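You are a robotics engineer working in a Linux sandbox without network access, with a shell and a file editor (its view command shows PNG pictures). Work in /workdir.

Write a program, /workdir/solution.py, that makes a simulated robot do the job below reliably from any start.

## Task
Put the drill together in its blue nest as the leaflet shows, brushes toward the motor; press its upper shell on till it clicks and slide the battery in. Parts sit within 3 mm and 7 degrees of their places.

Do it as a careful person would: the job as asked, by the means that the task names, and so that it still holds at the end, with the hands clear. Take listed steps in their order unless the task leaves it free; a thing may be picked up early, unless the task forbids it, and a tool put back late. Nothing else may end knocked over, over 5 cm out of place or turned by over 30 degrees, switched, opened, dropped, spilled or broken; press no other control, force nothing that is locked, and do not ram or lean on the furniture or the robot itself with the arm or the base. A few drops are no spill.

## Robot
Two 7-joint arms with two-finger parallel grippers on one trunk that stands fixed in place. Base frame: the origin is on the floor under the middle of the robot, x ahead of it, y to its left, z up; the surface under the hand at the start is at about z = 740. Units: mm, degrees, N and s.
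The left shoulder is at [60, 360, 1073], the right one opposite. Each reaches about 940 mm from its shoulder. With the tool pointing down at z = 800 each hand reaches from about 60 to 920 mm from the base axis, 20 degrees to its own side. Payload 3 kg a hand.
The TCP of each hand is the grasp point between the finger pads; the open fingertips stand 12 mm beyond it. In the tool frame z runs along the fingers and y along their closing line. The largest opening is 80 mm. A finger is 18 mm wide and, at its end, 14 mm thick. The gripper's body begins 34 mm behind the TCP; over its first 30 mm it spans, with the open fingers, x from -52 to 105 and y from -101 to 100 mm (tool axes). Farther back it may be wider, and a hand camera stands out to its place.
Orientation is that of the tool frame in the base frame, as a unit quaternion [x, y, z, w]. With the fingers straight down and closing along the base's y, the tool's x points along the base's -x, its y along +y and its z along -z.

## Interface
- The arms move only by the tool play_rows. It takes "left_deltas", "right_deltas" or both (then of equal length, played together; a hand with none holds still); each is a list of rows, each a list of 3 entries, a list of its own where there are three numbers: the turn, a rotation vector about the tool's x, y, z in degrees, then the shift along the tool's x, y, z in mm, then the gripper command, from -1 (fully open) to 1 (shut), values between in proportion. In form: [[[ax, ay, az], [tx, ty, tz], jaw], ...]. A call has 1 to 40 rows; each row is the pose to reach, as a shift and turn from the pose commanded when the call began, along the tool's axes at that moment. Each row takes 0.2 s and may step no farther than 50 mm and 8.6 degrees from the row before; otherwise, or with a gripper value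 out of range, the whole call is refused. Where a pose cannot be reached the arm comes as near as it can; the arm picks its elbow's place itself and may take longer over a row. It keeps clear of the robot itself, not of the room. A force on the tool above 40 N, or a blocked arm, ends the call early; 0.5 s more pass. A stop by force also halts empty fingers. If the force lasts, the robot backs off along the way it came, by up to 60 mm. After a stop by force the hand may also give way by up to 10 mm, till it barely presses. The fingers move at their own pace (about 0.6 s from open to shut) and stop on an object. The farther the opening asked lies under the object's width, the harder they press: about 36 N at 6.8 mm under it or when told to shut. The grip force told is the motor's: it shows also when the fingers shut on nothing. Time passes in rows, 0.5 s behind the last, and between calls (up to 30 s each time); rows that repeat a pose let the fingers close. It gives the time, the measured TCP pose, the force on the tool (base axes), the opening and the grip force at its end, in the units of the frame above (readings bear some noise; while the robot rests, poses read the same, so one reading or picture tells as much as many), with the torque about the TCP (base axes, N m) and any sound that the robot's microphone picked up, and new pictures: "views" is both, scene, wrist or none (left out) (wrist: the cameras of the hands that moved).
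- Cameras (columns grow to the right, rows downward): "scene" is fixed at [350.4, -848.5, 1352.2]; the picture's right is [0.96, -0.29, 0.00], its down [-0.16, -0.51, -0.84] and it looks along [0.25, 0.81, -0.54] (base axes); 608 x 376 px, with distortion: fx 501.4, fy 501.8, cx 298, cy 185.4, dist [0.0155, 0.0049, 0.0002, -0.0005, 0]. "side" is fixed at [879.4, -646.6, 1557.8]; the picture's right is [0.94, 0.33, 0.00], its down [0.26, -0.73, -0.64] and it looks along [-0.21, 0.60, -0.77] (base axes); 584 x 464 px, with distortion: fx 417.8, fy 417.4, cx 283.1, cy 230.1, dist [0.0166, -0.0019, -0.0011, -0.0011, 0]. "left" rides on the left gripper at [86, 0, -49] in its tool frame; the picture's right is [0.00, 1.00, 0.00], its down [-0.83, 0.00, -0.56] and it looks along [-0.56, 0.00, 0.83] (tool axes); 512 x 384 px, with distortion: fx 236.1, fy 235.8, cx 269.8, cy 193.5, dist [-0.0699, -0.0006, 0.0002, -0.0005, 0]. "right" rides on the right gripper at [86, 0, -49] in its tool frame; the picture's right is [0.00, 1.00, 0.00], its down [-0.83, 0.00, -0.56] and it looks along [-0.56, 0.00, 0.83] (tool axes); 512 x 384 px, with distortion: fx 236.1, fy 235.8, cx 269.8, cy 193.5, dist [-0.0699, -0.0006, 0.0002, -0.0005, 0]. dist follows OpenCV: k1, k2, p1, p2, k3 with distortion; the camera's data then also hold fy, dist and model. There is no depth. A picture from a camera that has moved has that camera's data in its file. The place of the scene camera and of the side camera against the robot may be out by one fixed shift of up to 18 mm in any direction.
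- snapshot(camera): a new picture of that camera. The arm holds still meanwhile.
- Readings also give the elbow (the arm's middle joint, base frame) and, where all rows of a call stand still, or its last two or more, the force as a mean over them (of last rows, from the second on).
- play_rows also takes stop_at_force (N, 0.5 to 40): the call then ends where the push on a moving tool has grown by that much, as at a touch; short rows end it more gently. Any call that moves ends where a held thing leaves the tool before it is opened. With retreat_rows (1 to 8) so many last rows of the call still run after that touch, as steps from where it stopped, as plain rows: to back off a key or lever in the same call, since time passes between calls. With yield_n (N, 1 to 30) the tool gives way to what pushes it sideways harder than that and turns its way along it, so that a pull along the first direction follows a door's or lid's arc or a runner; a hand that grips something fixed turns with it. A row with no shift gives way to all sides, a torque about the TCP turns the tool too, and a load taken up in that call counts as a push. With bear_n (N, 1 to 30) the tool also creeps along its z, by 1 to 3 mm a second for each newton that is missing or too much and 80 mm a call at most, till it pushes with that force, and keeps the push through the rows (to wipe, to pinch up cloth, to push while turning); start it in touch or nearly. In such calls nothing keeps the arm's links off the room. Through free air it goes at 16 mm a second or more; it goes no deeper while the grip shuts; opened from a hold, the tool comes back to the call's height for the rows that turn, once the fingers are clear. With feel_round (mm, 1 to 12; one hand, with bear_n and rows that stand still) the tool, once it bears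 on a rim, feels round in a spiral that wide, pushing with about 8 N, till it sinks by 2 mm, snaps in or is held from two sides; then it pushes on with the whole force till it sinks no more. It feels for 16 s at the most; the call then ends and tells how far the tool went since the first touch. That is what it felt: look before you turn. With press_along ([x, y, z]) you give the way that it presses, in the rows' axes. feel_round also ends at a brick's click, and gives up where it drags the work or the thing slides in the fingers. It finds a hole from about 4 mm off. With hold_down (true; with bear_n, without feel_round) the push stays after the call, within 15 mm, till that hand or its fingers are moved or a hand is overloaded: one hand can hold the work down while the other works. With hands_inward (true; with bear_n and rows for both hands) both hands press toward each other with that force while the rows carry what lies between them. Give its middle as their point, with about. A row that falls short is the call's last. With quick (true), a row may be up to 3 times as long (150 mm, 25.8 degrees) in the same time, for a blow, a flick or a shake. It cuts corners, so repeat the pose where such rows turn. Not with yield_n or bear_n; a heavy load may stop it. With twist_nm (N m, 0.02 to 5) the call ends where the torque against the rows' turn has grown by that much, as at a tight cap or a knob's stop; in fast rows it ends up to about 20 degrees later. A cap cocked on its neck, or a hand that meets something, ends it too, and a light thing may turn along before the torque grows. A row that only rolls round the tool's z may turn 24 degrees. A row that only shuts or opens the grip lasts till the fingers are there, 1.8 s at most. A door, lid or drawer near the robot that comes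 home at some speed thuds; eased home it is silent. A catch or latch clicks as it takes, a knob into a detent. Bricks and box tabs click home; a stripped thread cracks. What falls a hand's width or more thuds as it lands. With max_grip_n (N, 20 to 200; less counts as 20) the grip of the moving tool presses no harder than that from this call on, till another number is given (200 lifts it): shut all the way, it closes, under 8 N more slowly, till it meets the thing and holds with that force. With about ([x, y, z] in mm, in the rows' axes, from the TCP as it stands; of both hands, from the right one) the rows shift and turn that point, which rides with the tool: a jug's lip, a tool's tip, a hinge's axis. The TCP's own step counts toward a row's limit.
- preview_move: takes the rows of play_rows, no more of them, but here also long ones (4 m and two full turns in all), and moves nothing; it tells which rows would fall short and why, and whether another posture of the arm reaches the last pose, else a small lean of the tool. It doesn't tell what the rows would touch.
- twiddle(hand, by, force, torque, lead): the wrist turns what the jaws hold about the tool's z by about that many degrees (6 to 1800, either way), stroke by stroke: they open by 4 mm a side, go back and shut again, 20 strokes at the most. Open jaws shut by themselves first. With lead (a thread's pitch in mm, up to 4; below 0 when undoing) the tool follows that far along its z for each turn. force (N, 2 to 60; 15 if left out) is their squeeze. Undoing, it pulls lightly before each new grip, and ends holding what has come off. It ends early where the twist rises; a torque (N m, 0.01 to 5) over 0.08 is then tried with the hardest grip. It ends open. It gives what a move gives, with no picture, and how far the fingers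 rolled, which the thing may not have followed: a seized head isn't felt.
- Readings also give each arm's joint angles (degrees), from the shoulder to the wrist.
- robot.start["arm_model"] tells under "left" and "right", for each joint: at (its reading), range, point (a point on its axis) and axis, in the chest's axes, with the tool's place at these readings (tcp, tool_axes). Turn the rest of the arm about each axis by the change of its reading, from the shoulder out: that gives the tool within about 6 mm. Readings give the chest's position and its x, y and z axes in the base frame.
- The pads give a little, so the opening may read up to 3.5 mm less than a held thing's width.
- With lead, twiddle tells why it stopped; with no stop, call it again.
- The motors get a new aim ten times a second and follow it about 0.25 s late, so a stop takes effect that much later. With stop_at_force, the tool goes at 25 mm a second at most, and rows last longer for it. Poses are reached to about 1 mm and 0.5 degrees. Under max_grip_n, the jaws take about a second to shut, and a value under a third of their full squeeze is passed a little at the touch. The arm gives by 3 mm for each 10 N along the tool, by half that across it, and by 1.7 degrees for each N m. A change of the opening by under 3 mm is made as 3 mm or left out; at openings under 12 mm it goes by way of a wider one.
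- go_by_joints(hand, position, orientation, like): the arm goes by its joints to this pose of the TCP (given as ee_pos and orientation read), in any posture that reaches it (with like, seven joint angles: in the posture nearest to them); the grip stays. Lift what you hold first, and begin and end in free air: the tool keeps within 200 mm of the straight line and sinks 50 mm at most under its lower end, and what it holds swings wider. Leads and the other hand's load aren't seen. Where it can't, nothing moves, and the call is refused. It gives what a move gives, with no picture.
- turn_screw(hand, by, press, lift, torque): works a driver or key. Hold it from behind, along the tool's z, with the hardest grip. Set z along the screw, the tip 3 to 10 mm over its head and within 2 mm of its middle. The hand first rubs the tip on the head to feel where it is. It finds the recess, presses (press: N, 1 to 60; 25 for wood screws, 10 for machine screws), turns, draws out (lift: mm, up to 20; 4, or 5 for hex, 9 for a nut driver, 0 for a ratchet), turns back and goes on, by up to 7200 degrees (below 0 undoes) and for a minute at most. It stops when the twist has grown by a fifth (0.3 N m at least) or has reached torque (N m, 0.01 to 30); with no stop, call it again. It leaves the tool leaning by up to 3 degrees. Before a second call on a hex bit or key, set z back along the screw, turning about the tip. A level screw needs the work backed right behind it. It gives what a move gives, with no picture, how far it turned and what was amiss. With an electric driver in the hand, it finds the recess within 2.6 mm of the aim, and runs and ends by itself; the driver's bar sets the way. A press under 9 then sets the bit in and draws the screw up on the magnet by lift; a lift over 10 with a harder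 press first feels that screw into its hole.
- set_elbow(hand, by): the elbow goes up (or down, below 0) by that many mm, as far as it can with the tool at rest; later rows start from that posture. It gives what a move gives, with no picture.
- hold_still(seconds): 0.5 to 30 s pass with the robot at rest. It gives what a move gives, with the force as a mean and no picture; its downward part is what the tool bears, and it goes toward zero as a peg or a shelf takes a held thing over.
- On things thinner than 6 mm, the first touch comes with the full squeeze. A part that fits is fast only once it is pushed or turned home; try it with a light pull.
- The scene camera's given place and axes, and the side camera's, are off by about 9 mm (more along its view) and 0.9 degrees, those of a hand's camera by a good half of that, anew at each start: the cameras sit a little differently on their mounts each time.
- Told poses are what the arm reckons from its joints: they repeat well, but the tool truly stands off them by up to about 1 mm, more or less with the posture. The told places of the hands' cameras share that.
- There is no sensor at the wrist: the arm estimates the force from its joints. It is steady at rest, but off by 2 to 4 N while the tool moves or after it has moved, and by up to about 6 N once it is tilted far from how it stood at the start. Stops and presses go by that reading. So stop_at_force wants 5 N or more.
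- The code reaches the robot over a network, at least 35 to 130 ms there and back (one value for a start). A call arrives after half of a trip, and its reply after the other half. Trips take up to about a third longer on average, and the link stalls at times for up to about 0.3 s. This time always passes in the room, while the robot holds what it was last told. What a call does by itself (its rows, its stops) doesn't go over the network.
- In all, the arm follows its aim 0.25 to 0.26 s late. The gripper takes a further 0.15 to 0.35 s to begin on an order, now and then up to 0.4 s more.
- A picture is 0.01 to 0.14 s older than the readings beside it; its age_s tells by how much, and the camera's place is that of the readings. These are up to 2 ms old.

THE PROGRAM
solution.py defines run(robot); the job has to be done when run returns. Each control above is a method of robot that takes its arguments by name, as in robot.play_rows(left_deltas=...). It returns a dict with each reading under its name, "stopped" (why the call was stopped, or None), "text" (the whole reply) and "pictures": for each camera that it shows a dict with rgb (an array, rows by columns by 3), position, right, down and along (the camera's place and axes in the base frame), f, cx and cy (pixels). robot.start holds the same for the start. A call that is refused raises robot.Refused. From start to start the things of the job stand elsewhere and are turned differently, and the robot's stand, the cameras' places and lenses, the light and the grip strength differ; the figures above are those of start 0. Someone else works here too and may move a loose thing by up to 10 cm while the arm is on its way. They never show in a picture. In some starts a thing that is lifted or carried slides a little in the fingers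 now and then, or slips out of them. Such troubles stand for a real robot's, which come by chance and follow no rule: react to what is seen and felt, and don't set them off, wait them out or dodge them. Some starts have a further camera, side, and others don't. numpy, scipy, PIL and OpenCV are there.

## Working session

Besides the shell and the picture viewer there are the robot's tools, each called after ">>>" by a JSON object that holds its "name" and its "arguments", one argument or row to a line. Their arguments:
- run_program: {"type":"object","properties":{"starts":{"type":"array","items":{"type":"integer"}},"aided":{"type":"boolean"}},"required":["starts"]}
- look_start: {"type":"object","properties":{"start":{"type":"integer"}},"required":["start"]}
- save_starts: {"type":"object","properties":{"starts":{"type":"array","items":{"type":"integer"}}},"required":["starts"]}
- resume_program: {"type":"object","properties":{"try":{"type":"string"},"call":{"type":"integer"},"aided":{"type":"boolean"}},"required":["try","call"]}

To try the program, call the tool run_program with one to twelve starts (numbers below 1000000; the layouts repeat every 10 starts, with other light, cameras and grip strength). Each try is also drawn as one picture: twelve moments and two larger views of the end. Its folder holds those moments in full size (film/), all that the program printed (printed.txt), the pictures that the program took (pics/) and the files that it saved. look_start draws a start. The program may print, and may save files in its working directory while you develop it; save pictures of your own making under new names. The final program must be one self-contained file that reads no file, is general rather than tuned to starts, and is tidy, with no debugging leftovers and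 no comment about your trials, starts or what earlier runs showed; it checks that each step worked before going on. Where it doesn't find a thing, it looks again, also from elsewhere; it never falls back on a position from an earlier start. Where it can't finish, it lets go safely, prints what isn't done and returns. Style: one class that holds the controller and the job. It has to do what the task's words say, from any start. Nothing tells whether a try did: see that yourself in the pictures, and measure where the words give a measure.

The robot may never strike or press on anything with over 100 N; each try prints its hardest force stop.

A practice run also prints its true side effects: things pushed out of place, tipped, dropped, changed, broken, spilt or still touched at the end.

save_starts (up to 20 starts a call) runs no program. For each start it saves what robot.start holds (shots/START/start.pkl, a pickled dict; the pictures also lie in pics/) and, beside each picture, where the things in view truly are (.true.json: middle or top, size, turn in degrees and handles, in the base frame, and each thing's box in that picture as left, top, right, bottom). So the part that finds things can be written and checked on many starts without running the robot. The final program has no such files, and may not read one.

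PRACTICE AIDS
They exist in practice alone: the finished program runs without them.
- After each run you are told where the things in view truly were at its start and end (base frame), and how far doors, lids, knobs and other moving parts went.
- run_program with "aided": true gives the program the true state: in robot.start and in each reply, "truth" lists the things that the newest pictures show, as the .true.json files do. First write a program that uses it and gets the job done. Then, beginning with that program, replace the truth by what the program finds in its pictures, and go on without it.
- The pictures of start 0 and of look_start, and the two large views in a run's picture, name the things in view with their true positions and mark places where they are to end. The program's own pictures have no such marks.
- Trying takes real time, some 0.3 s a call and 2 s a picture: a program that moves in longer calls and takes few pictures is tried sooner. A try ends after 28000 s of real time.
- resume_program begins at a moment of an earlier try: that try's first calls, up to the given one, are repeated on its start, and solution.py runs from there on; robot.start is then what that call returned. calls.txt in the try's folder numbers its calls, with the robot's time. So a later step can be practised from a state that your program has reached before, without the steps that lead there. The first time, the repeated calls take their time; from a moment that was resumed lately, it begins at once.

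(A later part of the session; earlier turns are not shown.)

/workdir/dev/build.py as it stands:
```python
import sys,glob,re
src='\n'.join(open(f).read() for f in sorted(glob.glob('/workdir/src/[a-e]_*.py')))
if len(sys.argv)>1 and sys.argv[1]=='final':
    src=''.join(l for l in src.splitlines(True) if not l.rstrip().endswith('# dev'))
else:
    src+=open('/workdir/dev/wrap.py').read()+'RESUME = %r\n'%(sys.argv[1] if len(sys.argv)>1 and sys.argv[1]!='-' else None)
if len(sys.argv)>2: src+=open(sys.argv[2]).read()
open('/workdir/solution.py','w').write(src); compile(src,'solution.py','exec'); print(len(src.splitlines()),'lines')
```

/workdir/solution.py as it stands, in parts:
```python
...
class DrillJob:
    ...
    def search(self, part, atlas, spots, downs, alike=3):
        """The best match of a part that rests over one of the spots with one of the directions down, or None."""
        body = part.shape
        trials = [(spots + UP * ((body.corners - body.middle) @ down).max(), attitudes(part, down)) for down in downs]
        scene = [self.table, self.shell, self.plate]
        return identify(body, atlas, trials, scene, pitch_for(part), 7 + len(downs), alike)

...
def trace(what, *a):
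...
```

```bash
cd /workdir; cp /tmp/final_v10.py solution.py; python3 - <<'E'
import glob,re,numpy as np
for pat in ('04[56]_*','054_*','055_*'):
    d=[];o=[];dn=[]
    for f in glob.glob(f'/workdir/runs/{pat}/trace.txt'):
        for l in open(f):
            m=re.search(r'before grip.*delta \[(.*)\]',l)
            if m: d.append(np.linalg.norm([float(x) for x in m.group(1).split()][:3]))
            m=re.search(r'note over \[(.*)\]',l)
            if m: v=[float(x) for x in m.group(1).split()][:3]; o.append(np.linalg.norm(sorted(np.abs(v))[:2]))
            m=re.search(r'note down.* \[(.*)\]',l)
            if m: v=[float(x) for x in m.group(1).split()][:3]; dn.append(np.linalg.norm(v))
    print(pat,len(d),'before grip p50/p90/max',np.percentile(d,[50,90,100]).round(2),'over',np.percentile(o,[50,90,100]).round(2),'down',np.percentile(dn,[50,90,100]).round(2))
E
for r in runs/055_*; do echo $r $(grep JUDGE $r/trace.txt | tail -1 | tr '|' '\n' | grep "reversi\|belt") ; grep "TILT" $r/trace.txt | tail -4 | tr '\n' ';' | cut -c1-250; echo; done; grep -h -B8 -A25 "upper shell slipped" runs/055_start133/trace.txt | grep -v "TILT" | cut -c1-190
```

```text
04[56]_* 215 before grip p50/p90/max [1.58 3.13 4.74] over [0.32 0.61 1.18] down [ 0.7   1.98 10.88]
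054_* 36 before grip p50/p90/max [1.77 4.4  5.26] over [0.34 0.79 1.11] down [0.69 1.29 1.85]
055_* 106 before grip p50/p90/max [0.55 0.91 2.13] over [0.29 0.39 0.92] down [0.68 1.58 3.82]
runs/055_start120 reversi [-1.0 -0.5 -0.9] y0 t4 belt cl [0.7 -0.6 0.1] y0 t2
#389 TILT yellow reversing lever 6 t 1028.2;#405 TILT belt clip 4 t 1059.6;#406 TILT belt clip 2 t 1060.4;#412 TILT yellow reversing lever 4 t 1073.9;

runs/055_start126 reversi [0.1 0.6 -0.9] y-0 t6 belt cl [1.5 1.2 0.1] y-0 t1
#369 TILT belt clip 6 t 885.5;#370 TILT belt clip 1 t 886.4;#376 TILT yellow reversing lever 4 t 898.9;#377 TILT yellow reversing lever 6 t 899.7;

runs/055_start133 reversi [-0.9 -0.4 -0.9] y-0 t5 belt cl [0.5 0.2 0.1] y-0 t3
#398 TILT belt clip 2 t 1087.2;#403 TILT yellow reversing lever 2 t 1100.0;#403 TILT belt clip 3 t 1100.0;#404 TILT yellow reversing lever 5 t 1100.8;

runs/055_start134 reversi [0.0 0.5 -0.9] y0 t5 belt cl [0.6 0.3 0.1] y0 t3
#343 TILT belt clip 6 t 828.5;#344 TILT belt clip 3 t 829.3;#348 TILT yellow reversing lever 6 t 841.2;#349 TILT yellow reversing lever 5 t 842.0;

runs/055_start135 reversi [-0.0 -0.5 -0.9] y0 t4 belt cl [0.8 0.5 0.1] y0 t3
#311 TILT belt clip 3 t 764.0;#348 TILT belt clip 5 t 865.5;#349 TILT belt clip 3 t 866.3;#355 TILT yellow reversing lever 4 t 880.0;

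runs/055_start137 reversi [-0.8 0.6 -0.9] y-0 t3 belt cl [0.2 -1.0 0.1] y-0 t3
#349 TILT belt clip 4 t 847.2;#356 TILT yellow reversing lever 5 t 861.4;#356 TILT belt clip 3 t 861.4;#357 TILT yellow reversing lever 3 t 862.2;

#329   . r [754.1 -351.0 786.2] miss [0.1 0.2 -0.0 0.2 0.0 -0.1] F [0.2 1.8 -1.4] gap 63.1 0.1  
#329   recognise upper shell [0.73] newest 0.68 shares [1.00 1.00]
#330   . r [754.7 -351.1 755.2] miss [0.2 -0.4 -0.2 0.2 0.0 -0.1] F [1.0 -0.1 -0.3] gap 63.1 0.1 {'stop_at_force': 7} 
#330   recognise upper shell [0.6] newest 0.33 shares [1.00 1.00 1.00]
#330   fit before grip support 0.00 delta [0.01 0.41 0.11 -0.25 -0.02 0.08]
#331   . r [754.7 -351.1 755.1] miss [0.2 -0.4 -0.1 0.2 0.0 -0.1] F [0.8 0.0 -0.2] gap 49.5 39.9  
#332   . r [754.1 -350.8 769.6] miss [-0.2 0.2 0.4 0.2 0.0 -0.1] F [1.6 1.3 -2.1] gap 49.5 39.9  
#333   . r [702.8 -277.6 834.6] miss [-55.0 -188.1 -0.1 -0.0 0.0 -55.8] F [2.0 0.9 -0.2] gap 13.8 0.0  stopped in row 9 (right hand): the held thing left the tool
Setback: the upper shell slipped out of the fingers.
#334   . r [702.8 -277.4 834.7] miss [-0.2 0.1 -0.1 0.0 -0.0 -0.1] F [2.0 1.5 0.2] gap 0.0 31.3  
#335   . r [699.5 -279.2 888.0] miss [-0.1 0.0 -0.7 0.2 0.0 -0.1] F [1.9 2.2 -1.9] gap 79.9 0.1  
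#336   . r [699.2 -279.2 887.1] miss [0.2 0.2 0.2 -0.1 0.2 -0.2] F [1.5 1.9 -1.1] gap 79.9 0.1  
#337   . r [729.6 -219.4 887.0] miss [0.2 0.3 0.3 0.1 -0.2 0.1] F [0.6 1.1 0.2] gap 79.9 0.1  
#337 found upper shell ('[709 -293 752]', -19, 0.87)
#337 EXAMINED upper shell [709 -293 752] up [-0.00 0.00 1.00] yaw -19 score 0.86 truth [([709.0, -294.0, 752.0], -19.0, 0)] cpu 242
#338 PLAN upper shell right cost 0 at [720 -320 755 81 -0 0] w 50 63   cpu 242 t 878
#339   . r [729.6 -219.4 887.1] miss [0.1 0.1 0.1 0.1 -0.2 0.1] F [0.7 0.9 0.3] gap 79.9 0.1  
#340   . r [637.2 -112.9 855.1] miss [0.2 0.3 -0.1 0.3 -0.1 0.0] F [2.1 -0.1 -0.2] gap 79.9 0.1  
#341   . r [637.3 -113.2 854.8] miss [-0.1 -0.1 0.2 -0.1 0.1 -0.1] F [2.4 1.0 -0.2] gap 79.9 0.1  
#342   . r [607.3 -83.0 855.0] miss [0.1 -0.3 0.0 0.0 0.1 -0.0] F [0.9 2.4 -1.2] gap 79.9 0.1  
#342   fit shell support 0.00 delta [0.21 0.10 0.11 0.00 0.00 -0.01]
#342   fit seated brush holder support 0.62 delta [-0.41 0.69 0.78 1.09 1.47 0.19]
#342   fit seated brush holder support 0.63 delta [-0.98 1.61 0.52 4.22 2.54 1.15]
#342   fit seated dust filter support 0.60 delta [0.73 0.00 1.18 -0.47 -0.79 -0.14]
#342   fit seated reversing lever support 0.63 delta [0.15 -0.58 1.76 -5.42 -0.58 0.65]
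#342   fit seated work light support 0.65 delta [-0.46 0.51 1.27 1.47 1.07 0.86]
#342   fit seated speed slide support 0.90 delta [-0.34 -0.15 0.23 -1.53 0.85 0.78]
#342   fit seated belt clip support 0.63 delta [-0.04 -0.68 0.85 -6.85 -0.62 0.09]
#342   fit seated motor support 0.68 delta [0.78 -0.19 0.51 -0.01 -0.76 0.47]
#342   fit seated gear unit support 0.62 delta [1.16 -0.27 0.85 -0.00 -0.46 -0.10]
#342   fit seated terminal block support 0.65 delta [-0.22 0.06 0.63 -0.55 0.03 -0.76]
#342   fit seated control board support 0.49 delta [-0.31 -1.67 1.25 -4.54 0.60 -0.38]
#342   fit seated capacitor support 0.63 delta [-0.44 0.10 0.28 1.27 -0.32 -0.00]
#342   fit seated trigger switch support 0.59 delta [0.28 -0.36 1.23 -0.38 -1.17 0.18]
```

```bash
cd /workdir; python3 dev/build.py final; cp solution.py /tmp/final_v11.py; rm -rf /tmp/src_v11; cp -r src /tmp/src_v11; awk 'length>120' solution.py | wc -l; grep -n "# dev\|[^.]trace(\|open(\|pickle\|truth" solution.py
```

```text
1864 lines
0
```

>>> {"name": "run_program", "arguments": {
  "starts": [138,139,140,141,142,143]
}}

```text
start 138: the program ran to its end; ended at 1006 s after 374 calls; force stops 0; side effects: none; picture: runs/056_start138/film.png
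truly, at the start (base frame, mm): gear unit with chuck middle [817.0, 233.0, 760.0], turned -37.0 degrees; drill motor middle [759.0, 78.0, 758.0], turned 7.0 degrees; brass brush holder middle [766.0, -216.0, 752.0], turned -62.0 degrees; brass brush holder middle [606.0, 201.0, 752.0], turned -16.0 degrees; dust filter middle [659.0, 120.0, 753.0], turned 164.0 degrees; red speed slide middle [483.0, 87.0, 751.0], turned -174.0 degrees; white work light middle [788.0, 135.0, 751.0], turned -143.0 degrees; yellow reversing lever middle [417.0, 256.0, 751.0], turned 3.0 degrees; belt clip middle [470.0, 206.0, 751.0], turned -32.0 degrees; trigger switch middle [391.0, 82.0, 756.0], turned 33.0 degrees; blue capacitor middle [787.0, -23.0, 755.0], turned 55.0 degrees; green control board middle [699.0, -178.0, 756.0], turned 170.0 degrees; grey terminal block middle [718.0, -362.0, 755.0], turned 44.0 degrees; drill battery middle [437.0, -207.0, 764.0], turned 26.0 degrees; upper drill shell middle [588.0, -319.0, 752.0], turned 11.0 degrees; lower drill shell middle [637.0, -84.0, 758.0], turned -90.0 degrees
truly, at the end (base frame, mm): gear unit with chuck middle [700.0, -8.0, 770.0], turned -90.0 degrees; drill motor middle [699.0, -106.0, 770.0], turned -90.0 degrees; brass brush holder middle [685.0, -125.0, 770.0], turned -90.0 degrees; red speed slide middle [728.0, -44.0, 770.0], turned -90.0 degrees; white work light middle [672.0, -34.0, 770.0], turned 91.0 degrees; yellow reversing lever middle [658.0, -68.0, 769.0], turned 10.0 degrees; belt clip middle [580.0, -135.0, 770.0], turned -170.0 degrees; trigger switch middle [640.0, -86.0, 770.0], turned -80.0 degrees; blue capacitor middle [619.0, -102.0, 769.0], turned -124.0 degrees; green control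 board middle [604.0, -105.0, 770.0], turned 99.0 degrees; grey terminal block middle [591.0, -107.0, 769.0], turned 100.0 degrees; drill battery middle [549.0, -114.0, 770.0], turned -81.0 degrees; upper drill shell middle [637.0, -84.0, 782.0], turned -91.0 degrees
Setback: the belt clip slipped out of the fingers.
Setback: the upper shell slipped out of the fingers.
The drill is together.

start 139: the program ran to its end; ended at 1685 s after 580 calls; force stops 0; side effects: none; picture: runs/056_start139/film.png
truly, at the start (base frame, mm): gear unit with chuck middle [774.0, 172.0, 760.0], turned 85.0 degrees; drill motor middle [792.0, -5.0, 758.0], turned -92.0 degrees; brass brush holder middle [504.0, 129.0, 752.0], turned 70.0 degrees; brass brush holder middle [662.0, 237.0, 752.0], turned 33.0 degrees; dust filter middle [475.0, 175.0, 753.0], turned -52.0 degrees; red speed slide middle [759.0, 58.0, 751.0], turned -72.0 degrees; white work light middle [575.0, 170.0, 751.0], turned 147.0 degrees; yellow reversing lever middle [478.0, 254.0, 751.0], turned 107.0 degrees; belt clip middle [678.0, 142.0, 751.0], turned -143.0 degrees; trigger switch middle [419.0, 38.0, 756.0], turned -50.0 degrees; blue capacitor middle [660.0, -249.0, 755.0], turned -67.0 degrees; green control board middle [720.0, -248.0, 756.0], turned 160.0 degrees; grey terminal block middle [751.0, -23.0, 755.0], turned -80.0 degrees; drill battery middle [502.0, -312.0, 764.0], turned -35.0 degrees; upper drill shell middle [694.0, -393.0, 752.0], turned 104.0 degrees; lower drill shell middle [637.0, -84.0, 758.0], turned -90.0 degrees
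truly, at the end (base frame, mm): gear unit with chuck middle [699.0, -8.0, 770.0], turned -90.0 degrees; drill motor middle [700.0, -106.0, 770.0], turned -90.0 degrees; brass brush holder middle [714.0, -125.0, 770.0], turned 90.0 degrees; brass brush holder middle [686.0, -125.0, 770.0], turned -90.0 degrees; dust filter middle [700.0, -146.0, 770.0], turned -90.0 degrees; red speed slide middle [727.0, -43.0, 770.0], turned -90.0 degrees; white work light middle [672.0, -33.0, 770.0], turned 90.0 degrees; yellow reversing lever middle [658.0, -67.0, 769.0], turned 10.0 degrees; belt clip middle [581.0, -135.0, 770.0], turned -170.0 degrees; trigger switch middle [640.0, -86.0, 770.0], turned -80.0 degrees; blue capacitor middle [619.0, -102.0, 769.0], turned -134.0 degrees; green control board middle [604.0, -105.0, 770.0], turned 100.0 degrees; grey terminal block middle [592.0, -107.0, 769.0], turned -80.0 degrees; drill battery middle [550.0, -114.0, 770.0], turned -80.0 degrees; upper drill shell middle [638.0, -84.0, 782.0], turned -90.0 degrees
Setback: the brush holder slipped out of the fingers.
Setback: the left hand met something on its way down.
Setback: the belt clip is not where it was.
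Setback: the brush holder stands otherwise than it seemed.
Setback: the dust filter slipped out of the fingers.
Setback: the reversing lever slipped out of the fingers.
Setback: the work light is not where it was.
Setback: the work light slipped out of the fingers.
The drill is together.

start 140: the program ran to its end; ended at 892 s after 354 calls; force stops 0; side effects: none; picture: runs/056_start140/film.png
truly, at the start (base frame, mm): gear unit with chuck middle [822.0, 246.0, 760.0], turned -173.0 degrees; drill motor middle [768.0, 60.0, 758.0], turned -46.0 degrees; brass brush holder middle [658.0, 156.0, 752.0], turned 26.0 degrees; brass brush holder middle [881.0, 162.0, 752.0], turned 150.0 degrees; dust filter middle [786.0, -42.0, 753.0], turned 67.0 degrees; red speed slide middle [469.0, 2.0, 751.0], turned -161.0 degrees; white work light middle [567.0, 199.0, 751.0], turned 72.0 degrees; yellow reversing lever middle [499.0, 133.0, 751.0], turned 116.0 degrees; belt clip middle [710.0, 128.0, 751.0], turned -167.0 degrees; trigger switch middle [501.0, 246.0, 756.0], turned 122.0 degrees; blue capacitor middle [615.0, 105.0, 755.0], turned -46.0 degrees; green control board middle [781.0, -105.0, 756.0], turned 65.0 degrees; grey terminal block middle [629.0, -236.0, 755.0], turned 25.0 degrees; drill battery middle [404.0, -141.0, 764.0], turned -146.0 degrees; upper drill shell middle [702.0, -358.0, 752.0], turned -6.0 degrees; lower drill shell middle [637.0, -84.0, 758.0], turned -90.0 degrees
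truly, at the end (base frame, mm): gear unit with chuck middle [699.0, -8.0, 770.0], turned -89.0 degrees; drill motor middle [700.0, -105.0, 770.0], turned -90.0 degrees; brass brush holder middle [714.0, -126.0, 770.0], turned 90.0 degrees; brass brush holder middle [685.0, -125.0, 770.0], turned -90.0 degrees; dust filter middle [700.0, -147.0, 770.0], turned 90.0 degrees; red speed slide middle [727.0, -44.0, 770.0], turned -90.0 degrees; white work light middle [672.0, -34.0, 770.0], turned 90.0 degrees; yellow reversing lever middle [658.0, -68.0, 769.0], turned 10.0 degrees; belt clip middle [580.0, -136.0, 770.0], turned -170.0 degrees; trigger switch middle [640.0, -86.0, 770.0], turned -80.0 degrees; blue capacitor middle [619.0, -103.0, 769.0], turned -119.0 degrees; green control board middle [605.0, -106.0, 770.0], turned -80.0 degrees; drill battery middle [550.0, -114.0, 770.0], turned -80.0 degrees; upper drill shell middle [638.0, -84.0, 782.0], turned -90.0 degrees
Setback: the brush holder stands otherwise than it seemed.
Setback: the brush holder stands otherwise than it seemed.
Setback: the reversing lever slipped out of the fingers.
The drill is together.

start 141: the program ran to its end; ended at 1170 s after 446 calls; force stops 0; side effects: none; picture: runs/056_start141/film.png
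truly, at the start (base frame, mm): gear unit with chuck middle [812.0, 172.0, 760.0], turned 37.0 degrees; drill motor middle [854.0, -46.0, 758.0], turned -84.0 degrees; brass brush holder middle [658.0, 97.0, 752.0], turned 88.0 degrees; brass brush holder middle [714.0, 54.0, 752.0], turned 149.0 degrees; dust filter middle [419.0, 7.0, 753.0], turned 9.0 degrees; red speed slide middle [522.0, 23.0, 751.0], turned -19.0 degrees; white work light middle [833.0, -127.0, 751.0], turned 156.0 degrees; yellow reversing lever middle [423.0, -46.0, 751.0], turned 20.0 degrees; belt clip middle [458.0, -222.0, 751.0], turned -54.0 degrees; trigger switch middle [615.0, 121.0, 756.0], turned -88.0 degrees; blue capacitor middle [724.0, 109.0, 755.0], turned 88.0 degrees; green control board middle [833.0, 87.0, 756.0], turned 57.0 degrees; grey terminal block middle [767.0, 79.0, 755.0], turned 39.0 degrees; drill battery middle [558.0, -303.0, 764.0], turned 57.0 degrees; upper drill shell middle [762.0, -393.0, 752.0], turned 96.0 degrees; lower drill shell middle [687.0, -134.0, 758.0], turned -90.0 degrees
truly, at the end (base frame, mm): gear unit with chuck middle [750.0, -58.0, 770.0], turned -90.0 degrees; drill motor middle [750.0, -156.0, 770.0], turned -90.0 degrees; brass brush holder middle [736.0, -176.0, 770.0], turned -90.0 degrees; brass brush holder middle [764.0, -175.0, 770.0], turned 89.0 degrees; dust filter middle [750.0, -197.0, 770.0], turned -90.0 degrees; red speed slide middle [777.0, -94.0, 770.0], turned -90.0 degrees; white work light middle [722.0, -83.0, 770.0], turned 90.0 degrees; yellow reversing lever middle [708.0, -118.0, 769.0], turned 10.0 degrees; belt clip middle [631.0, -185.0, 770.0], turned -170.0 degrees; trigger switch middle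 [690.0, -137.0, 770.0], turned -80.0 degrees; blue capacitor middle [669.0, -152.0, 769.0], turned -90.0 degrees; green control board middle [655.0, -155.0, 770.0], turned -80.0 degrees; grey terminal block middle [641.0, -158.0, 769.0], turned -80.0 degrees; drill battery middle [600.0, -164.0, 770.0], turned -80.0 degrees; upper drill shell middle [688.0, -134.0, 782.0], turned -90.0 degrees
Setback: the brush holder slipped out of the fingers.
Setback: the trigger switch slipped out of the fingers.
Setback: the battery slipped out of the fingers.
The drill is together.

start 142: the program ran to its end; ended at 892 s after 369 calls; force stops 0; side effects: none; picture: runs/056_start142/film.png
truly, at the start (base frame, mm): gear unit with chuck middle [565.0, 191.0, 760.0], turned 149.0 degrees; drill motor middle [480.0, -23.0, 758.0], turned 17.0 degrees; brass brush holder middle [638.0, 280.0, 752.0], turned -54.0 degrees; brass brush holder middle [718.0, 105.0, 752.0], turned 50.0 degrees; dust filter middle [777.0, 169.0, 753.0], turned 45.0 degrees; red speed slide middle [806.0, -93.0, 751.0], turned -48.0 degrees; white work light middle [780.0, -1.0, 751.0], turned -107.0 degrees; yellow reversing lever middle [680.0, 212.0, 751.0], turned -156.0 degrees; belt clip middle [556.0, 100.0, 751.0], turned -138.0 degrees; trigger switch middle [446.0, 122.0, 756.0], turned 61.0 degrees; blue capacitor middle [765.0, 219.0, 755.0], turned 126.0 degrees; green control board middle [491.0, -86.0, 756.0], turned 148.0 degrees; grey terminal block middle [705.0, -197.0, 755.0], turned 171.0 degrees; drill battery middle [474.0, -305.0, 764.0], turned 10.0 degrees; upper drill shell middle [683.0, -328.0, 752.0], turned 8.0 degrees; lower drill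 shell middle [637.0, -84.0, 758.0], turned -90.0 degrees
truly, at the end (base frame, mm): gear unit with chuck middle [700.0, -7.0, 770.0], turned -90.0 degrees; drill motor middle [700.0, -106.0, 770.0], turned -90.0 degrees; brass brush holder middle [714.0, -125.0, 770.0], turned 91.0 degrees; brass brush holder middle [685.0, -125.0, 770.0], turned -90.0 degrees; dust filter middle [700.0, -146.0, 770.0], turned 90.0 degrees; red speed slide middle [727.0, -43.0, 770.0], turned -90.0 degrees; white work light middle [672.0, -33.0, 770.0], turned 89.0 degrees; yellow reversing lever middle [659.0, -68.0, 769.0], turned 10.0 degrees; belt clip middle [581.0, -135.0, 770.0], turned -170.0 degrees; trigger switch middle [640.0, -86.0, 770.0], turned -80.0 degrees; blue capacitor middle [619.0, -102.0, 769.0], turned -95.0 degrees; green control board middle [604.0, -106.0, 770.0], turned 100.0 degrees; grey terminal block middle [592.0, -107.0, 769.0], turned 100.0 degrees; drill battery middle [550.0, -114.0, 770.0], turned -80.0 degrees; upper drill shell middle [638.0, -84.0, 782.0], turned -90.0 degrees
The drill is together.

start 143: the program ran to its end; ended at 845 s after 363 calls; force stops 0; side effects: none; picture: runs/056_start143/film.png
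truly, at the start (base frame, mm): gear unit with chuck middle [793.0, 241.0, 760.0], turned -132.0 degrees; drill motor middle [785.0, -132.0, 758.0], turned 15.0 degrees; brass brush holder middle [480.0, 196.0, 752.0], turned 159.0 degrees; brass brush holder middle [652.0, 131.0, 752.0], turned 172.0 degrees; dust filter middle [438.0, 167.0, 753.0], turned -87.0 degrees; red speed slide middle [545.0, 139.0, 751.0], turned 122.0 degrees; white work light middle [771.0, 48.0, 751.0], turned 94.0 degrees; yellow reversing lever middle [695.0, 78.0, 751.0], turned 140.0 degrees; belt clip middle [544.0, 214.0, 751.0], turned 51.0 degrees; trigger switch middle [480.0, -241.0, 756.0], turned 100.0 degrees; blue capacitor middle [589.0, 151.0, 755.0], turned 108.0 degrees; green control board middle [582.0, -313.0, 756.0], turned -62.0 degrees; grey terminal block middle [804.0, 56.0, 755.0], turned 131.0 degrees; drill battery middle [480.0, 38.0, 764.0], turned -100.0 degrees; upper drill shell middle [739.0, -327.0, 752.0], turned -8.0 degrees; lower drill shell middle [637.0, -84.0, 758.0], turned -90.0 degrees
truly, at the end (base frame, mm): gear unit with chuck middle [700.0, -8.0, 770.0], turned -91.0 degrees; drill motor middle [699.0, -106.0, 770.0], turned -90.0 degrees; brass brush holder middle [685.0, -126.0, 770.0], turned -90.0 degrees; brass brush holder middle [714.0, -126.0, 770.0], turned 90.0 degrees; dust filter middle [700.0, -147.0, 770.0], turned -90.0 degrees; red speed slide middle [728.0, -44.0, 770.0], turned -90.0 degrees; white work light middle [672.0, -33.0, 770.0], turned 91.0 degrees; yellow reversing lever middle [658.0, -68.0, 769.0], turned 10.0 degrees; belt clip middle [580.0, -135.0, 770.0], turned -170.0 degrees; trigger switch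 middle [639.0, -86.0, 770.0], turned -80.0 degrees; blue capacitor middle [618.0, -102.0, 769.0], turned 40.0 degrees; green control board middle [604.0, -104.0, 770.0], turned -80.0 degrees; grey terminal block middle [591.0, -107.0, 769.0], turned 100.0 degrees; drill battery middle [549.0, -114.0, 770.0], turned -80.0 degrees; upper drill shell middle [637.0, -84.0, 782.0], turned -90.0 degrees
Setback: the brush holder stands otherwise than it seemed.
Setback: the brush holder stands otherwise than it seemed.
The drill is together.
```

>>> {"name": "run_program", "arguments": {
  "starts": [144,145,146,147,148,149]
}}

```text
start 144: the program ran to its end; ended at 823 s after 355 calls; force stops 0; side effects: none; picture: runs/057_start144/film.png
truly, at the start (base frame, mm): gear unit with chuck middle [778.0, 175.0, 760.0], turned -89.0 degrees; drill motor middle [765.0, 14.0, 758.0], turned 86.0 degrees; brass brush holder middle [555.0, 18.0, 752.0], turned 4.0 degrees; brass brush holder middle [440.0, 90.0, 752.0], turned 134.0 degrees; dust filter middle [626.0, 127.0, 753.0], turned 6.0 degrees; red speed slide middle [791.0, -82.0, 751.0], turned 178.0 degrees; white work light middle [576.0, 63.0, 751.0], turned -180.0 degrees; yellow reversing lever middle [623.0, 56.0, 751.0], turned -1.0 degrees; belt clip middle [684.0, 197.0, 751.0], turned 74.0 degrees; trigger switch middle [572.0, 193.0, 756.0], turned 85.0 degrees; blue capacitor middle [733.0, 115.0, 755.0], turned 112.0 degrees; green control board middle [852.0, -378.0, 756.0], turned 35.0 degrees; grey terminal block middle [488.0, -370.0, 755.0], turned -63.0 degrees; drill battery middle [469.0, -120.0, 764.0], turned 80.0 degrees; upper drill shell middle [661.0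, -374.0, 752.0], turned -109.0 degrees; lower drill shell middle [637.0, -134.0, 758.0], turned -90.0 degrees
truly, at the end (base frame, mm): gear unit with chuck middle [700.0, -59.0, 770.0], turned -90.0 degrees; drill motor middle [699.0, -156.0, 770.0], turned -90.0 degrees; brass brush holder middle [713.0, -175.0, 770.0], turned 90.0 degrees; brass brush holder middle [685.0, -175.0, 770.0], turned -90.0 degrees; dust filter middle [699.0, -197.0, 770.0], turned 90.0 degrees; red speed slide middle [727.0, -93.0, 770.0], turned -90.0 degrees; white work light middle [673.0, -83.0, 770.0], turned 90.0 degrees; yellow reversing lever middle [658.0, -118.0, 769.0], turned 10.0 degrees; belt clip middle [581.0, -185.0, 770.0], turned -170.0 degrees; trigger switch middle [640.0, -136.0, 770.0], turned -80.0 degrees; blue capacitor middle [619.0, -152.0, 769.0], turned 11.0 degrees; green control board middle [604.0, -155.0, 770.0], turned -80.0 degrees; grey terminal block middle [591.0, -157.0, 769.0], turned 100.0 degrees; drill battery middle [549.0, -164.0, 770.0], turned -80.0 degrees; upper drill shell middle [638.0, -134.0, 782.0], turned -90.0 degrees
The drill is together.

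start 145: the program ran to its end; ended at 794 s after 207 calls; force stops 0; side effects: none; picture: runs/057_start145/film.png
truly, at the start (base frame, mm): gear unit with chuck middle [720.0, 275.0, 760.0], turned -168.0 degrees; drill motor middle [760.0, 34.0, 758.0], turned -89.0 degrees; brass brush holder middle [707.0, 179.0, 752.0], turned -102.0 degrees; brass brush holder middle [701.0, 98.0, 752.0], turned -178.0 degrees; dust filter middle [571.0, 213.0, 753.0], turned -161.0 degrees; red speed slide middle [544.0, -202.0, 751.0], turned 93.0 degrees; white work light middle [898.0, 254.0, 751.0], turned 55.0 degrees; yellow reversing lever middle [399.0, 13.0, 751.0], turned 134.0 degrees; belt clip middle [655.0, 147.0, 751.0], turned 70.0 degrees; trigger switch middle [577.0, 84.0, 756.0], turned 96.0 degrees; blue capacitor middle [801.0, -68.0, 755.0], turned 169.0 degrees; green control board middle [784.0, 144.0, 756.0], turned -60.0 degrees; grey terminal block middle [757.0, -164.0, 755.0], turned -157.0 degrees; drill battery middle [390.0, -173.0, 764.0], turned 147.0 degrees; upper drill shell middle [633.0, -373.0, 752.0], turned 0.0 degrees; lower drill shell middle [637.0, -84.0, 758.0], turned -90.0 degrees
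truly, at the end (base frame, mm): gear unit with chuck middle [720.0, 275.0, 760.0], turned -168.0 degrees; drill motor middle [760.0, 34.0, 758.0], turned -89.0 degrees; brass brush holder middle [714.0, -124.0, 770.0], turned 90.0 degrees; brass brush holder middle [685.0, -124.0, 770.0], turned -90.0 degrees; dust filter middle [700.0, -145.0, 770.0], turned -90.0 degrees; red speed slide middle [544.0, -202.0, 751.0], turned 93.0 degrees; white work light middle [951.0, 238.0, 751.0], turned 62.0 degrees; yellow reversing lever middle [658.0, -67.0, 770.0], turned 10.0 degrees; belt clip middle [655.0, 147.0, 751.0], turned 70.0 degrees; trigger switch middle [577.0, 84.0, 756.0], turned 96.0 degrees; blue capacitor middle [801.0, -68.0, 755.0], turned 169.0 degrees; green control board middle [784.0, 144.0, 756.0], turned -60.0 degrees; grey terminal block middle [757.0, -164.0, 755.0], turned -157.0 degrees; drill battery middle [390.0, -173.0, 764.0], turned 147.0 degrees; upper drill shell middle [633.0, -373.0, 752.0], turned 0.0 degrees
Setback: the work light is not where it was.
Setback: there is no way to take the work light.
Setback: there is no way to take the work light.
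Setback: there is no way to take the work light.
Setback: there is no way to take the work light.
Setback: there is no way to take the work light.
Setback: there is no way to take the work light.
Setback: there is no way to take the work light.
Setback: there is no way to take the work light.
Setback: there is no way to take the work light.
Setback: there is no way to take the work light.
Setback: there is no way to take the work light.
Setback: there is no way to take the work light.
Setback: there is no way to take the work light.
Not done: the work light is not in its place; the speed slide is not in its place; the belt clip is not in its place; the motor is not in its place; the gear unit is not in its place; the terminal block is not in its place; the control board is not in its place; the capacitor is not in its place; the trigger switch is not in its place; the upper shell is not in its place; the battery is not in its place.

start 146: the program ran to its end; ended at 984 s after 415 calls; force stops 0; side effects: none; picture: runs/057_start146/film.png
truly, at the start (base frame, mm): gear unit with chuck middle [768.0, 188.0, 760.0], turned -89.0 degrees; drill motor middle [594.0, 199.0, 758.0], turned 61.0 degrees; brass brush holder middle [752.0, -161.0, 752.0], turned 18.0 degrees; brass brush holder middle [922.0, 159.0, 752.0], turned -159.0 degrees; dust filter middle [667.0, 192.0, 753.0], turned -162.0 degrees; red speed slide middle [458.0, -82.0, 751.0], turned 169.0 degrees; white work light middle [419.0, -42.0, 751.0], turned 56.0 degrees; yellow reversing lever middle [770.0, -88.0, 751.0], turned -140.0 degrees; belt clip middle [535.0, 177.0, 751.0], turned 96.0 degrees; trigger switch middle [413.0, 136.0, 756.0], turned -144.0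 degrees; blue capacitor middle [554.0, -221.0, 755.0], turned -149.0 degrees; green control board middle [655.0, 75.0, 756.0], turned 82.0 degrees; grey terminal block middle [641.0, -223.0, 755.0], turned -105.0 degrees; drill battery middle [418.0, -159.0, 764.0], turned 117.0 degrees; upper drill shell middle [595.0, -366.0, 752.0], turned 70.0 degrees; lower drill shell middle [637.0, -84.0, 758.0], turned -90.0 degrees
truly, at the end (base frame, mm): gear unit with chuck middle [699.0, -6.0, 770.0], turned -89.0 degrees; drill motor middle [700.0, -104.0, 770.0], turned -90.0 degrees; brass brush holder middle [714.0, -124.0, 770.0], turned 90.0 degrees; brass brush holder middle [685.0, -124.0, 770.0], turned -90.0 degrees; dust filter middle [700.0, -145.0, 770.0], turned 90.0 degrees; red speed slide middle [728.0, -42.0, 770.0], turned -90.0 degrees; white work light middle [672.0, -31.0, 770.0], turned 90.0 degrees; yellow reversing lever middle [658.0, -66.0, 769.0], turned 10.0 degrees; belt clip middle [580.0, -134.0, 770.0], turned -170.0 degrees; trigger switch middle [641.0, -85.0, 770.0], turned -80.0 degrees; blue capacitor middle [619.0, -101.0, 769.0], turned 133.0 degrees; green control board middle [604.0, -104.0, 770.0], turned -80.0 degrees; grey terminal block middle [591.0, -106.0, 769.0], turned -80.0 degrees; drill battery middle [549.0, -114.0, 770.0], turned -80.0 degrees; upper drill shell middle [638.0, -83.0, 782.0], turned -90.0 degrees
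Setback: the brush holder stands otherwise than it seemed.
Setback: the work light stands otherwise than it seemed.
Setback: the speed slide is not where it was.
The drill is together.

start 147: the program ran to its end; ended at 932 s after 365 calls; force stops 0; side effects: none; picture: runs/057_start147/film.png
truly, at the start (base frame, mm): gear unit with chuck middle [765.0, 269.0, 760.0], turned -80.0 degrees; drill motor middle [799.0, 61.0, 758.0], turned -114.0 degrees; brass brush holder middle [571.0, 312.0, 752.0], turned 81.0 degrees; brass brush holder middle [416.0, 52.0, 752.0], turned 46.0 degrees; dust filter middle [482.0, 196.0, 753.0], turned 17.0 degrees; red speed slide middle [481.0, 87.0, 751.0], turned 60.0 degrees; white work light middle [434.0, 139.0, 751.0], turned 141.0 degrees; yellow reversing lever middle [527.0, 249.0, 751.0], turned 1.0 degrees; belt clip middle [696.0, 353.0, 751.0], turned -119.0 degrees; trigger switch middle [689.0, 254.0, 756.0], turned 165.0 degrees; blue capacitor middle [830.0, 252.0, 755.0], turned 41.0 degrees; green control board middle [434.0, -118.0, 756.0], turned 140.0 degrees; grey terminal block middle [721.0, -125.0, 755.0], turned -3.0 degrees; drill battery middle [555.0, -244.0, 764.0], turned 169.0 degrees; upper drill shell middle [712.0, -265.0, 752.0], turned 21.0 degrees; lower drill shell middle [637.0, 16.0, 758.0], turned -90.0 degrees
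truly, at the end (base frame, mm): gear unit with chuck middle [700.0, 92.0, 770.0], turned -89.0 degrees; drill motor middle [699.0, -5.0, 770.0], turned -90.0 degrees; brass brush holder middle [714.0, -25.0, 770.0], turned 90.0 degrees; brass brush holder middle [685.0, -25.0, 770.0], turned -90.0 degrees; dust filter middle [700.0, -47.0, 770.0], turned -90.0 degrees; red speed slide middle [728.0, 57.0, 770.0], turned -90.0 degrees; white work light middle [672.0, 68.0, 770.0], turned 90.0 degrees; yellow reversing lever middle [658.0, 33.0, 769.0], turned 10.0 degrees; belt clip middle [581.0, -35.0, 770.0], turned -170.0 degrees; trigger switch middle [640.0, 14.0, 770.0], turned -80.0 degrees; blue capacitor middle [619.0, -2.0, 769.0], turned -128.0 degrees; green control board middle [604.0, -5.0, 770.0], turned -79.0 degrees; grey terminal block middle [592.0, -7.0, 769.0], turned -80.0 degrees; drill battery middle [550.0, -14.0, 770.0], turned -80.0 degrees; upper drill shell middle [638.0, 16.0, 782.0], turned -90.0 degrees
Setback: the motor is not where it was.
The drill is together.

start 148: the program ran to its end; ended at 1082 s after 427 calls; force stops 0; side effects: none; picture: runs/057_start148/film.png
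truly, at the start (base frame, mm): gear unit with chuck middle [817.0, 234.0, 760.0], turned -37.0 degrees; drill motor middle [759.0, 78.0, 758.0], turned 7.0 degrees; brass brush holder middle [766.0, -215.0, 752.0], turned -62.0 degrees; brass brush holder middle [605.0, 201.0, 752.0], turned -16.0 degrees; dust filter middle [659.0, 121.0, 753.0], turned 164.0 degrees; red speed slide middle [483.0, 87.0, 751.0], turned -174.0 degrees; white work light middle [788.0, 135.0, 751.0], turned -143.0 degrees; yellow reversing lever middle [417.0, 257.0, 751.0], turned 3.0 degrees; belt clip middle [470.0, 206.0, 751.0], turned -32.0 degrees; trigger switch middle [391.0, 82.0, 756.0], turned 33.0 degrees; blue capacitor middle [787.0, -23.0, 755.0], turned 55.0 degrees; green control board middle [699.0, -178.0, 756.0], turned 170.0 degrees; grey terminal block middle [718.0, -362.0, 755.0], turned 45.0 degrees; drill battery middle [437.0, -207.0, 764.0], turned 26.0 degrees; upper drill shell middle [588.0, -319.0, 752.0], turned 11.0 degrees; lower drill shell middle [637.0, -84.0, 758.0], turned -90.0 degrees
truly, at the end (base frame, mm): gear unit with chuck middle [700.0, -7.0, 770.0], turned -90.0 degrees; drill motor middle [699.0, -105.0, 770.0], turned -90.0 degrees; brass brush holder middle [713.0, -126.0, 770.0], turned 89.0 degrees; brass brush holder middle [685.0, -125.0, 770.0], turned -90.0 degrees; dust filter middle [699.0, -147.0, 770.0], turned -90.0 degrees; red speed slide middle [727.0, -44.0, 770.0], turned -90.0 degrees; white work light middle [672.0, -33.0, 770.0], turned 91.0 degrees; yellow reversing lever middle [658.0, -68.0, 769.0], turned 10.0 degrees; belt clip middle [580.0, -135.0, 770.0], turned -170.0 degrees; trigger switch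 middle [640.0, -86.0, 770.0], turned -80.0 degrees; blue capacitor middle [618.0, -102.0, 769.0], turned -121.0 degrees; green control board middle [604.0, -105.0, 770.0], turned 100.0 degrees; grey terminal block middle [591.0, -107.0, 769.0], turned 100.0 degrees; drill battery middle [549.0, -114.0, 770.0], turned -80.0 degrees; upper drill shell middle [638.0, -84.0, 782.0], turned -90.0 degrees
Setback: the brush holder slipped out of the fingers.
Setback: the belt clip slipped out of the fingers.
Setback: the upper shell is not where it was.
The drill is together.

start 149: the program ran to its end; ended at 988 s after 407 calls; force stops 0; side effects: none; picture: runs/057_start149/film.png
truly, at the start (base frame, mm): gear unit with chuck middle [774.0, 172.0, 760.0], turned 85.0 degrees; drill motor middle [792.0, -5.0, 758.0], turned -92.0 degrees; brass brush holder middle [504.0, 129.0, 752.0], turned 70.0 degrees; brass brush holder middle [662.0, 237.0, 752.0], turned 33.0 degrees; dust filter middle [475.0, 175.0, 753.0], turned -52.0 degrees; red speed slide middle [759.0, 58.0, 751.0], turned -72.0 degrees; white work light middle [575.0, 170.0, 751.0], turned 147.0 degrees; yellow reversing lever middle [478.0, 254.0, 751.0], turned 107.0 degrees; belt clip middle [678.0, 142.0, 751.0], turned -143.0 degrees; trigger switch middle [419.0, 38.0, 756.0], turned -50.0 degrees; blue capacitor middle [660.0, -249.0, 755.0], turned -67.0 degrees; green control board middle [720.0, -248.0, 756.0], turned 160.0 degrees; grey terminal block middle [751.0, -23.0, 755.0], turned -80.0 degrees; drill battery middle [502.0, -312.0, 764.0], turned -35.0 degrees; upper drill shell middle [694.0, -393.0, 752.0], turned 104.0 degrees; lower drill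 shell middle [637.0, -84.0, 758.0], turned -90.0 degrees
truly, at the end (base frame, mm): gear unit with chuck middle [699.0, -7.0, 770.0], turned -89.0 degrees; drill motor middle [700.0, -106.0, 770.0], turned -90.0 degrees; brass brush holder middle [714.0, -126.0, 770.0], turned 90.0 degrees; brass brush holder middle [686.0, -125.0, 770.0], turned -90.0 degrees; dust filter middle [700.0, -147.0, 770.0], turned -91.0 degrees; red speed slide middle [727.0, -44.0, 770.0], turned -90.0 degrees; white work light middle [673.0, -34.0, 770.0], turned 90.0 degrees; yellow reversing lever middle [658.0, -68.0, 769.0], turned 10.0 degrees; belt clip middle [581.0, -136.0, 770.0], turned -170.0 degrees; trigger switch middle [640.0, -87.0, 770.0], turned -80.0 degrees; blue capacitor middle [619.0, -102.0, 769.0], turned -146.0 degrees; green control board middle [604.0, -106.0, 770.0], turned 100.0 degrees; grey terminal block middle [592.0, -108.0, 769.0], turned -80.0 degrees; drill battery middle [550.0, -115.0, 770.0], turned -80.0 degrees; upper drill shell middle [638.0, -85.0, 782.0], turned -90.0 degrees
Setback: the brush holder stands otherwise than it seemed.
Setback: the brush holder stands otherwise than it seemed.
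Setback: the speed slide stands otherwise than it seemed.
Setback: the speed slide stands otherwise than it seemed.
Setback: the battery slipped out of the fingers.
The drill is together.
```

View /workdir/runs/057_start145/film.png

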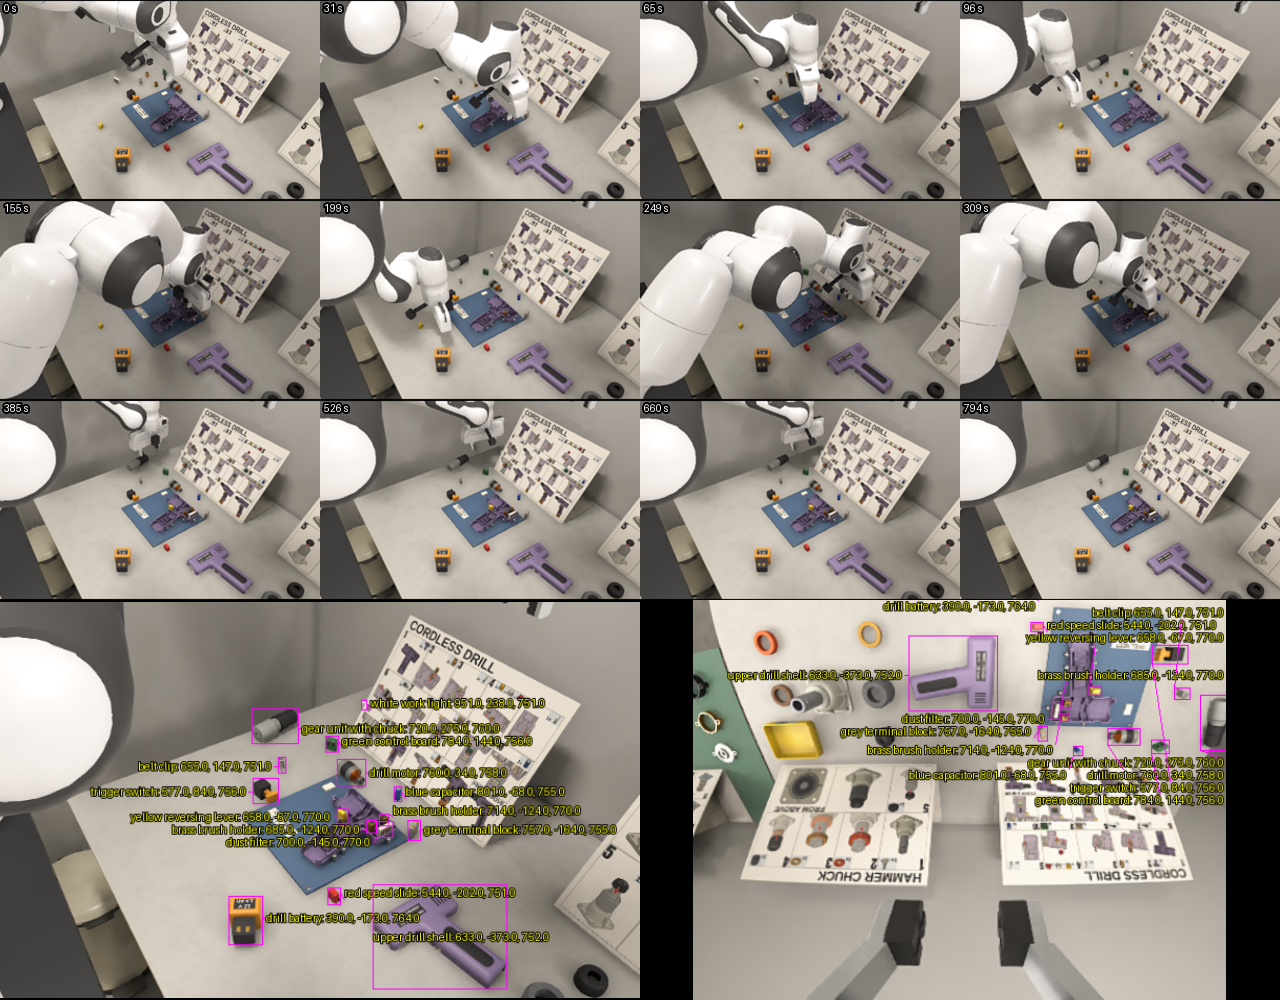

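>>> {"name": "save_starts", "arguments": {
  "starts": [145]
}}

```text
shots/145: start.pkl, pics/000_scene.true.json, pics/000_right.true.json, pics/000_left.true.json, pics/000_side.true.json
```

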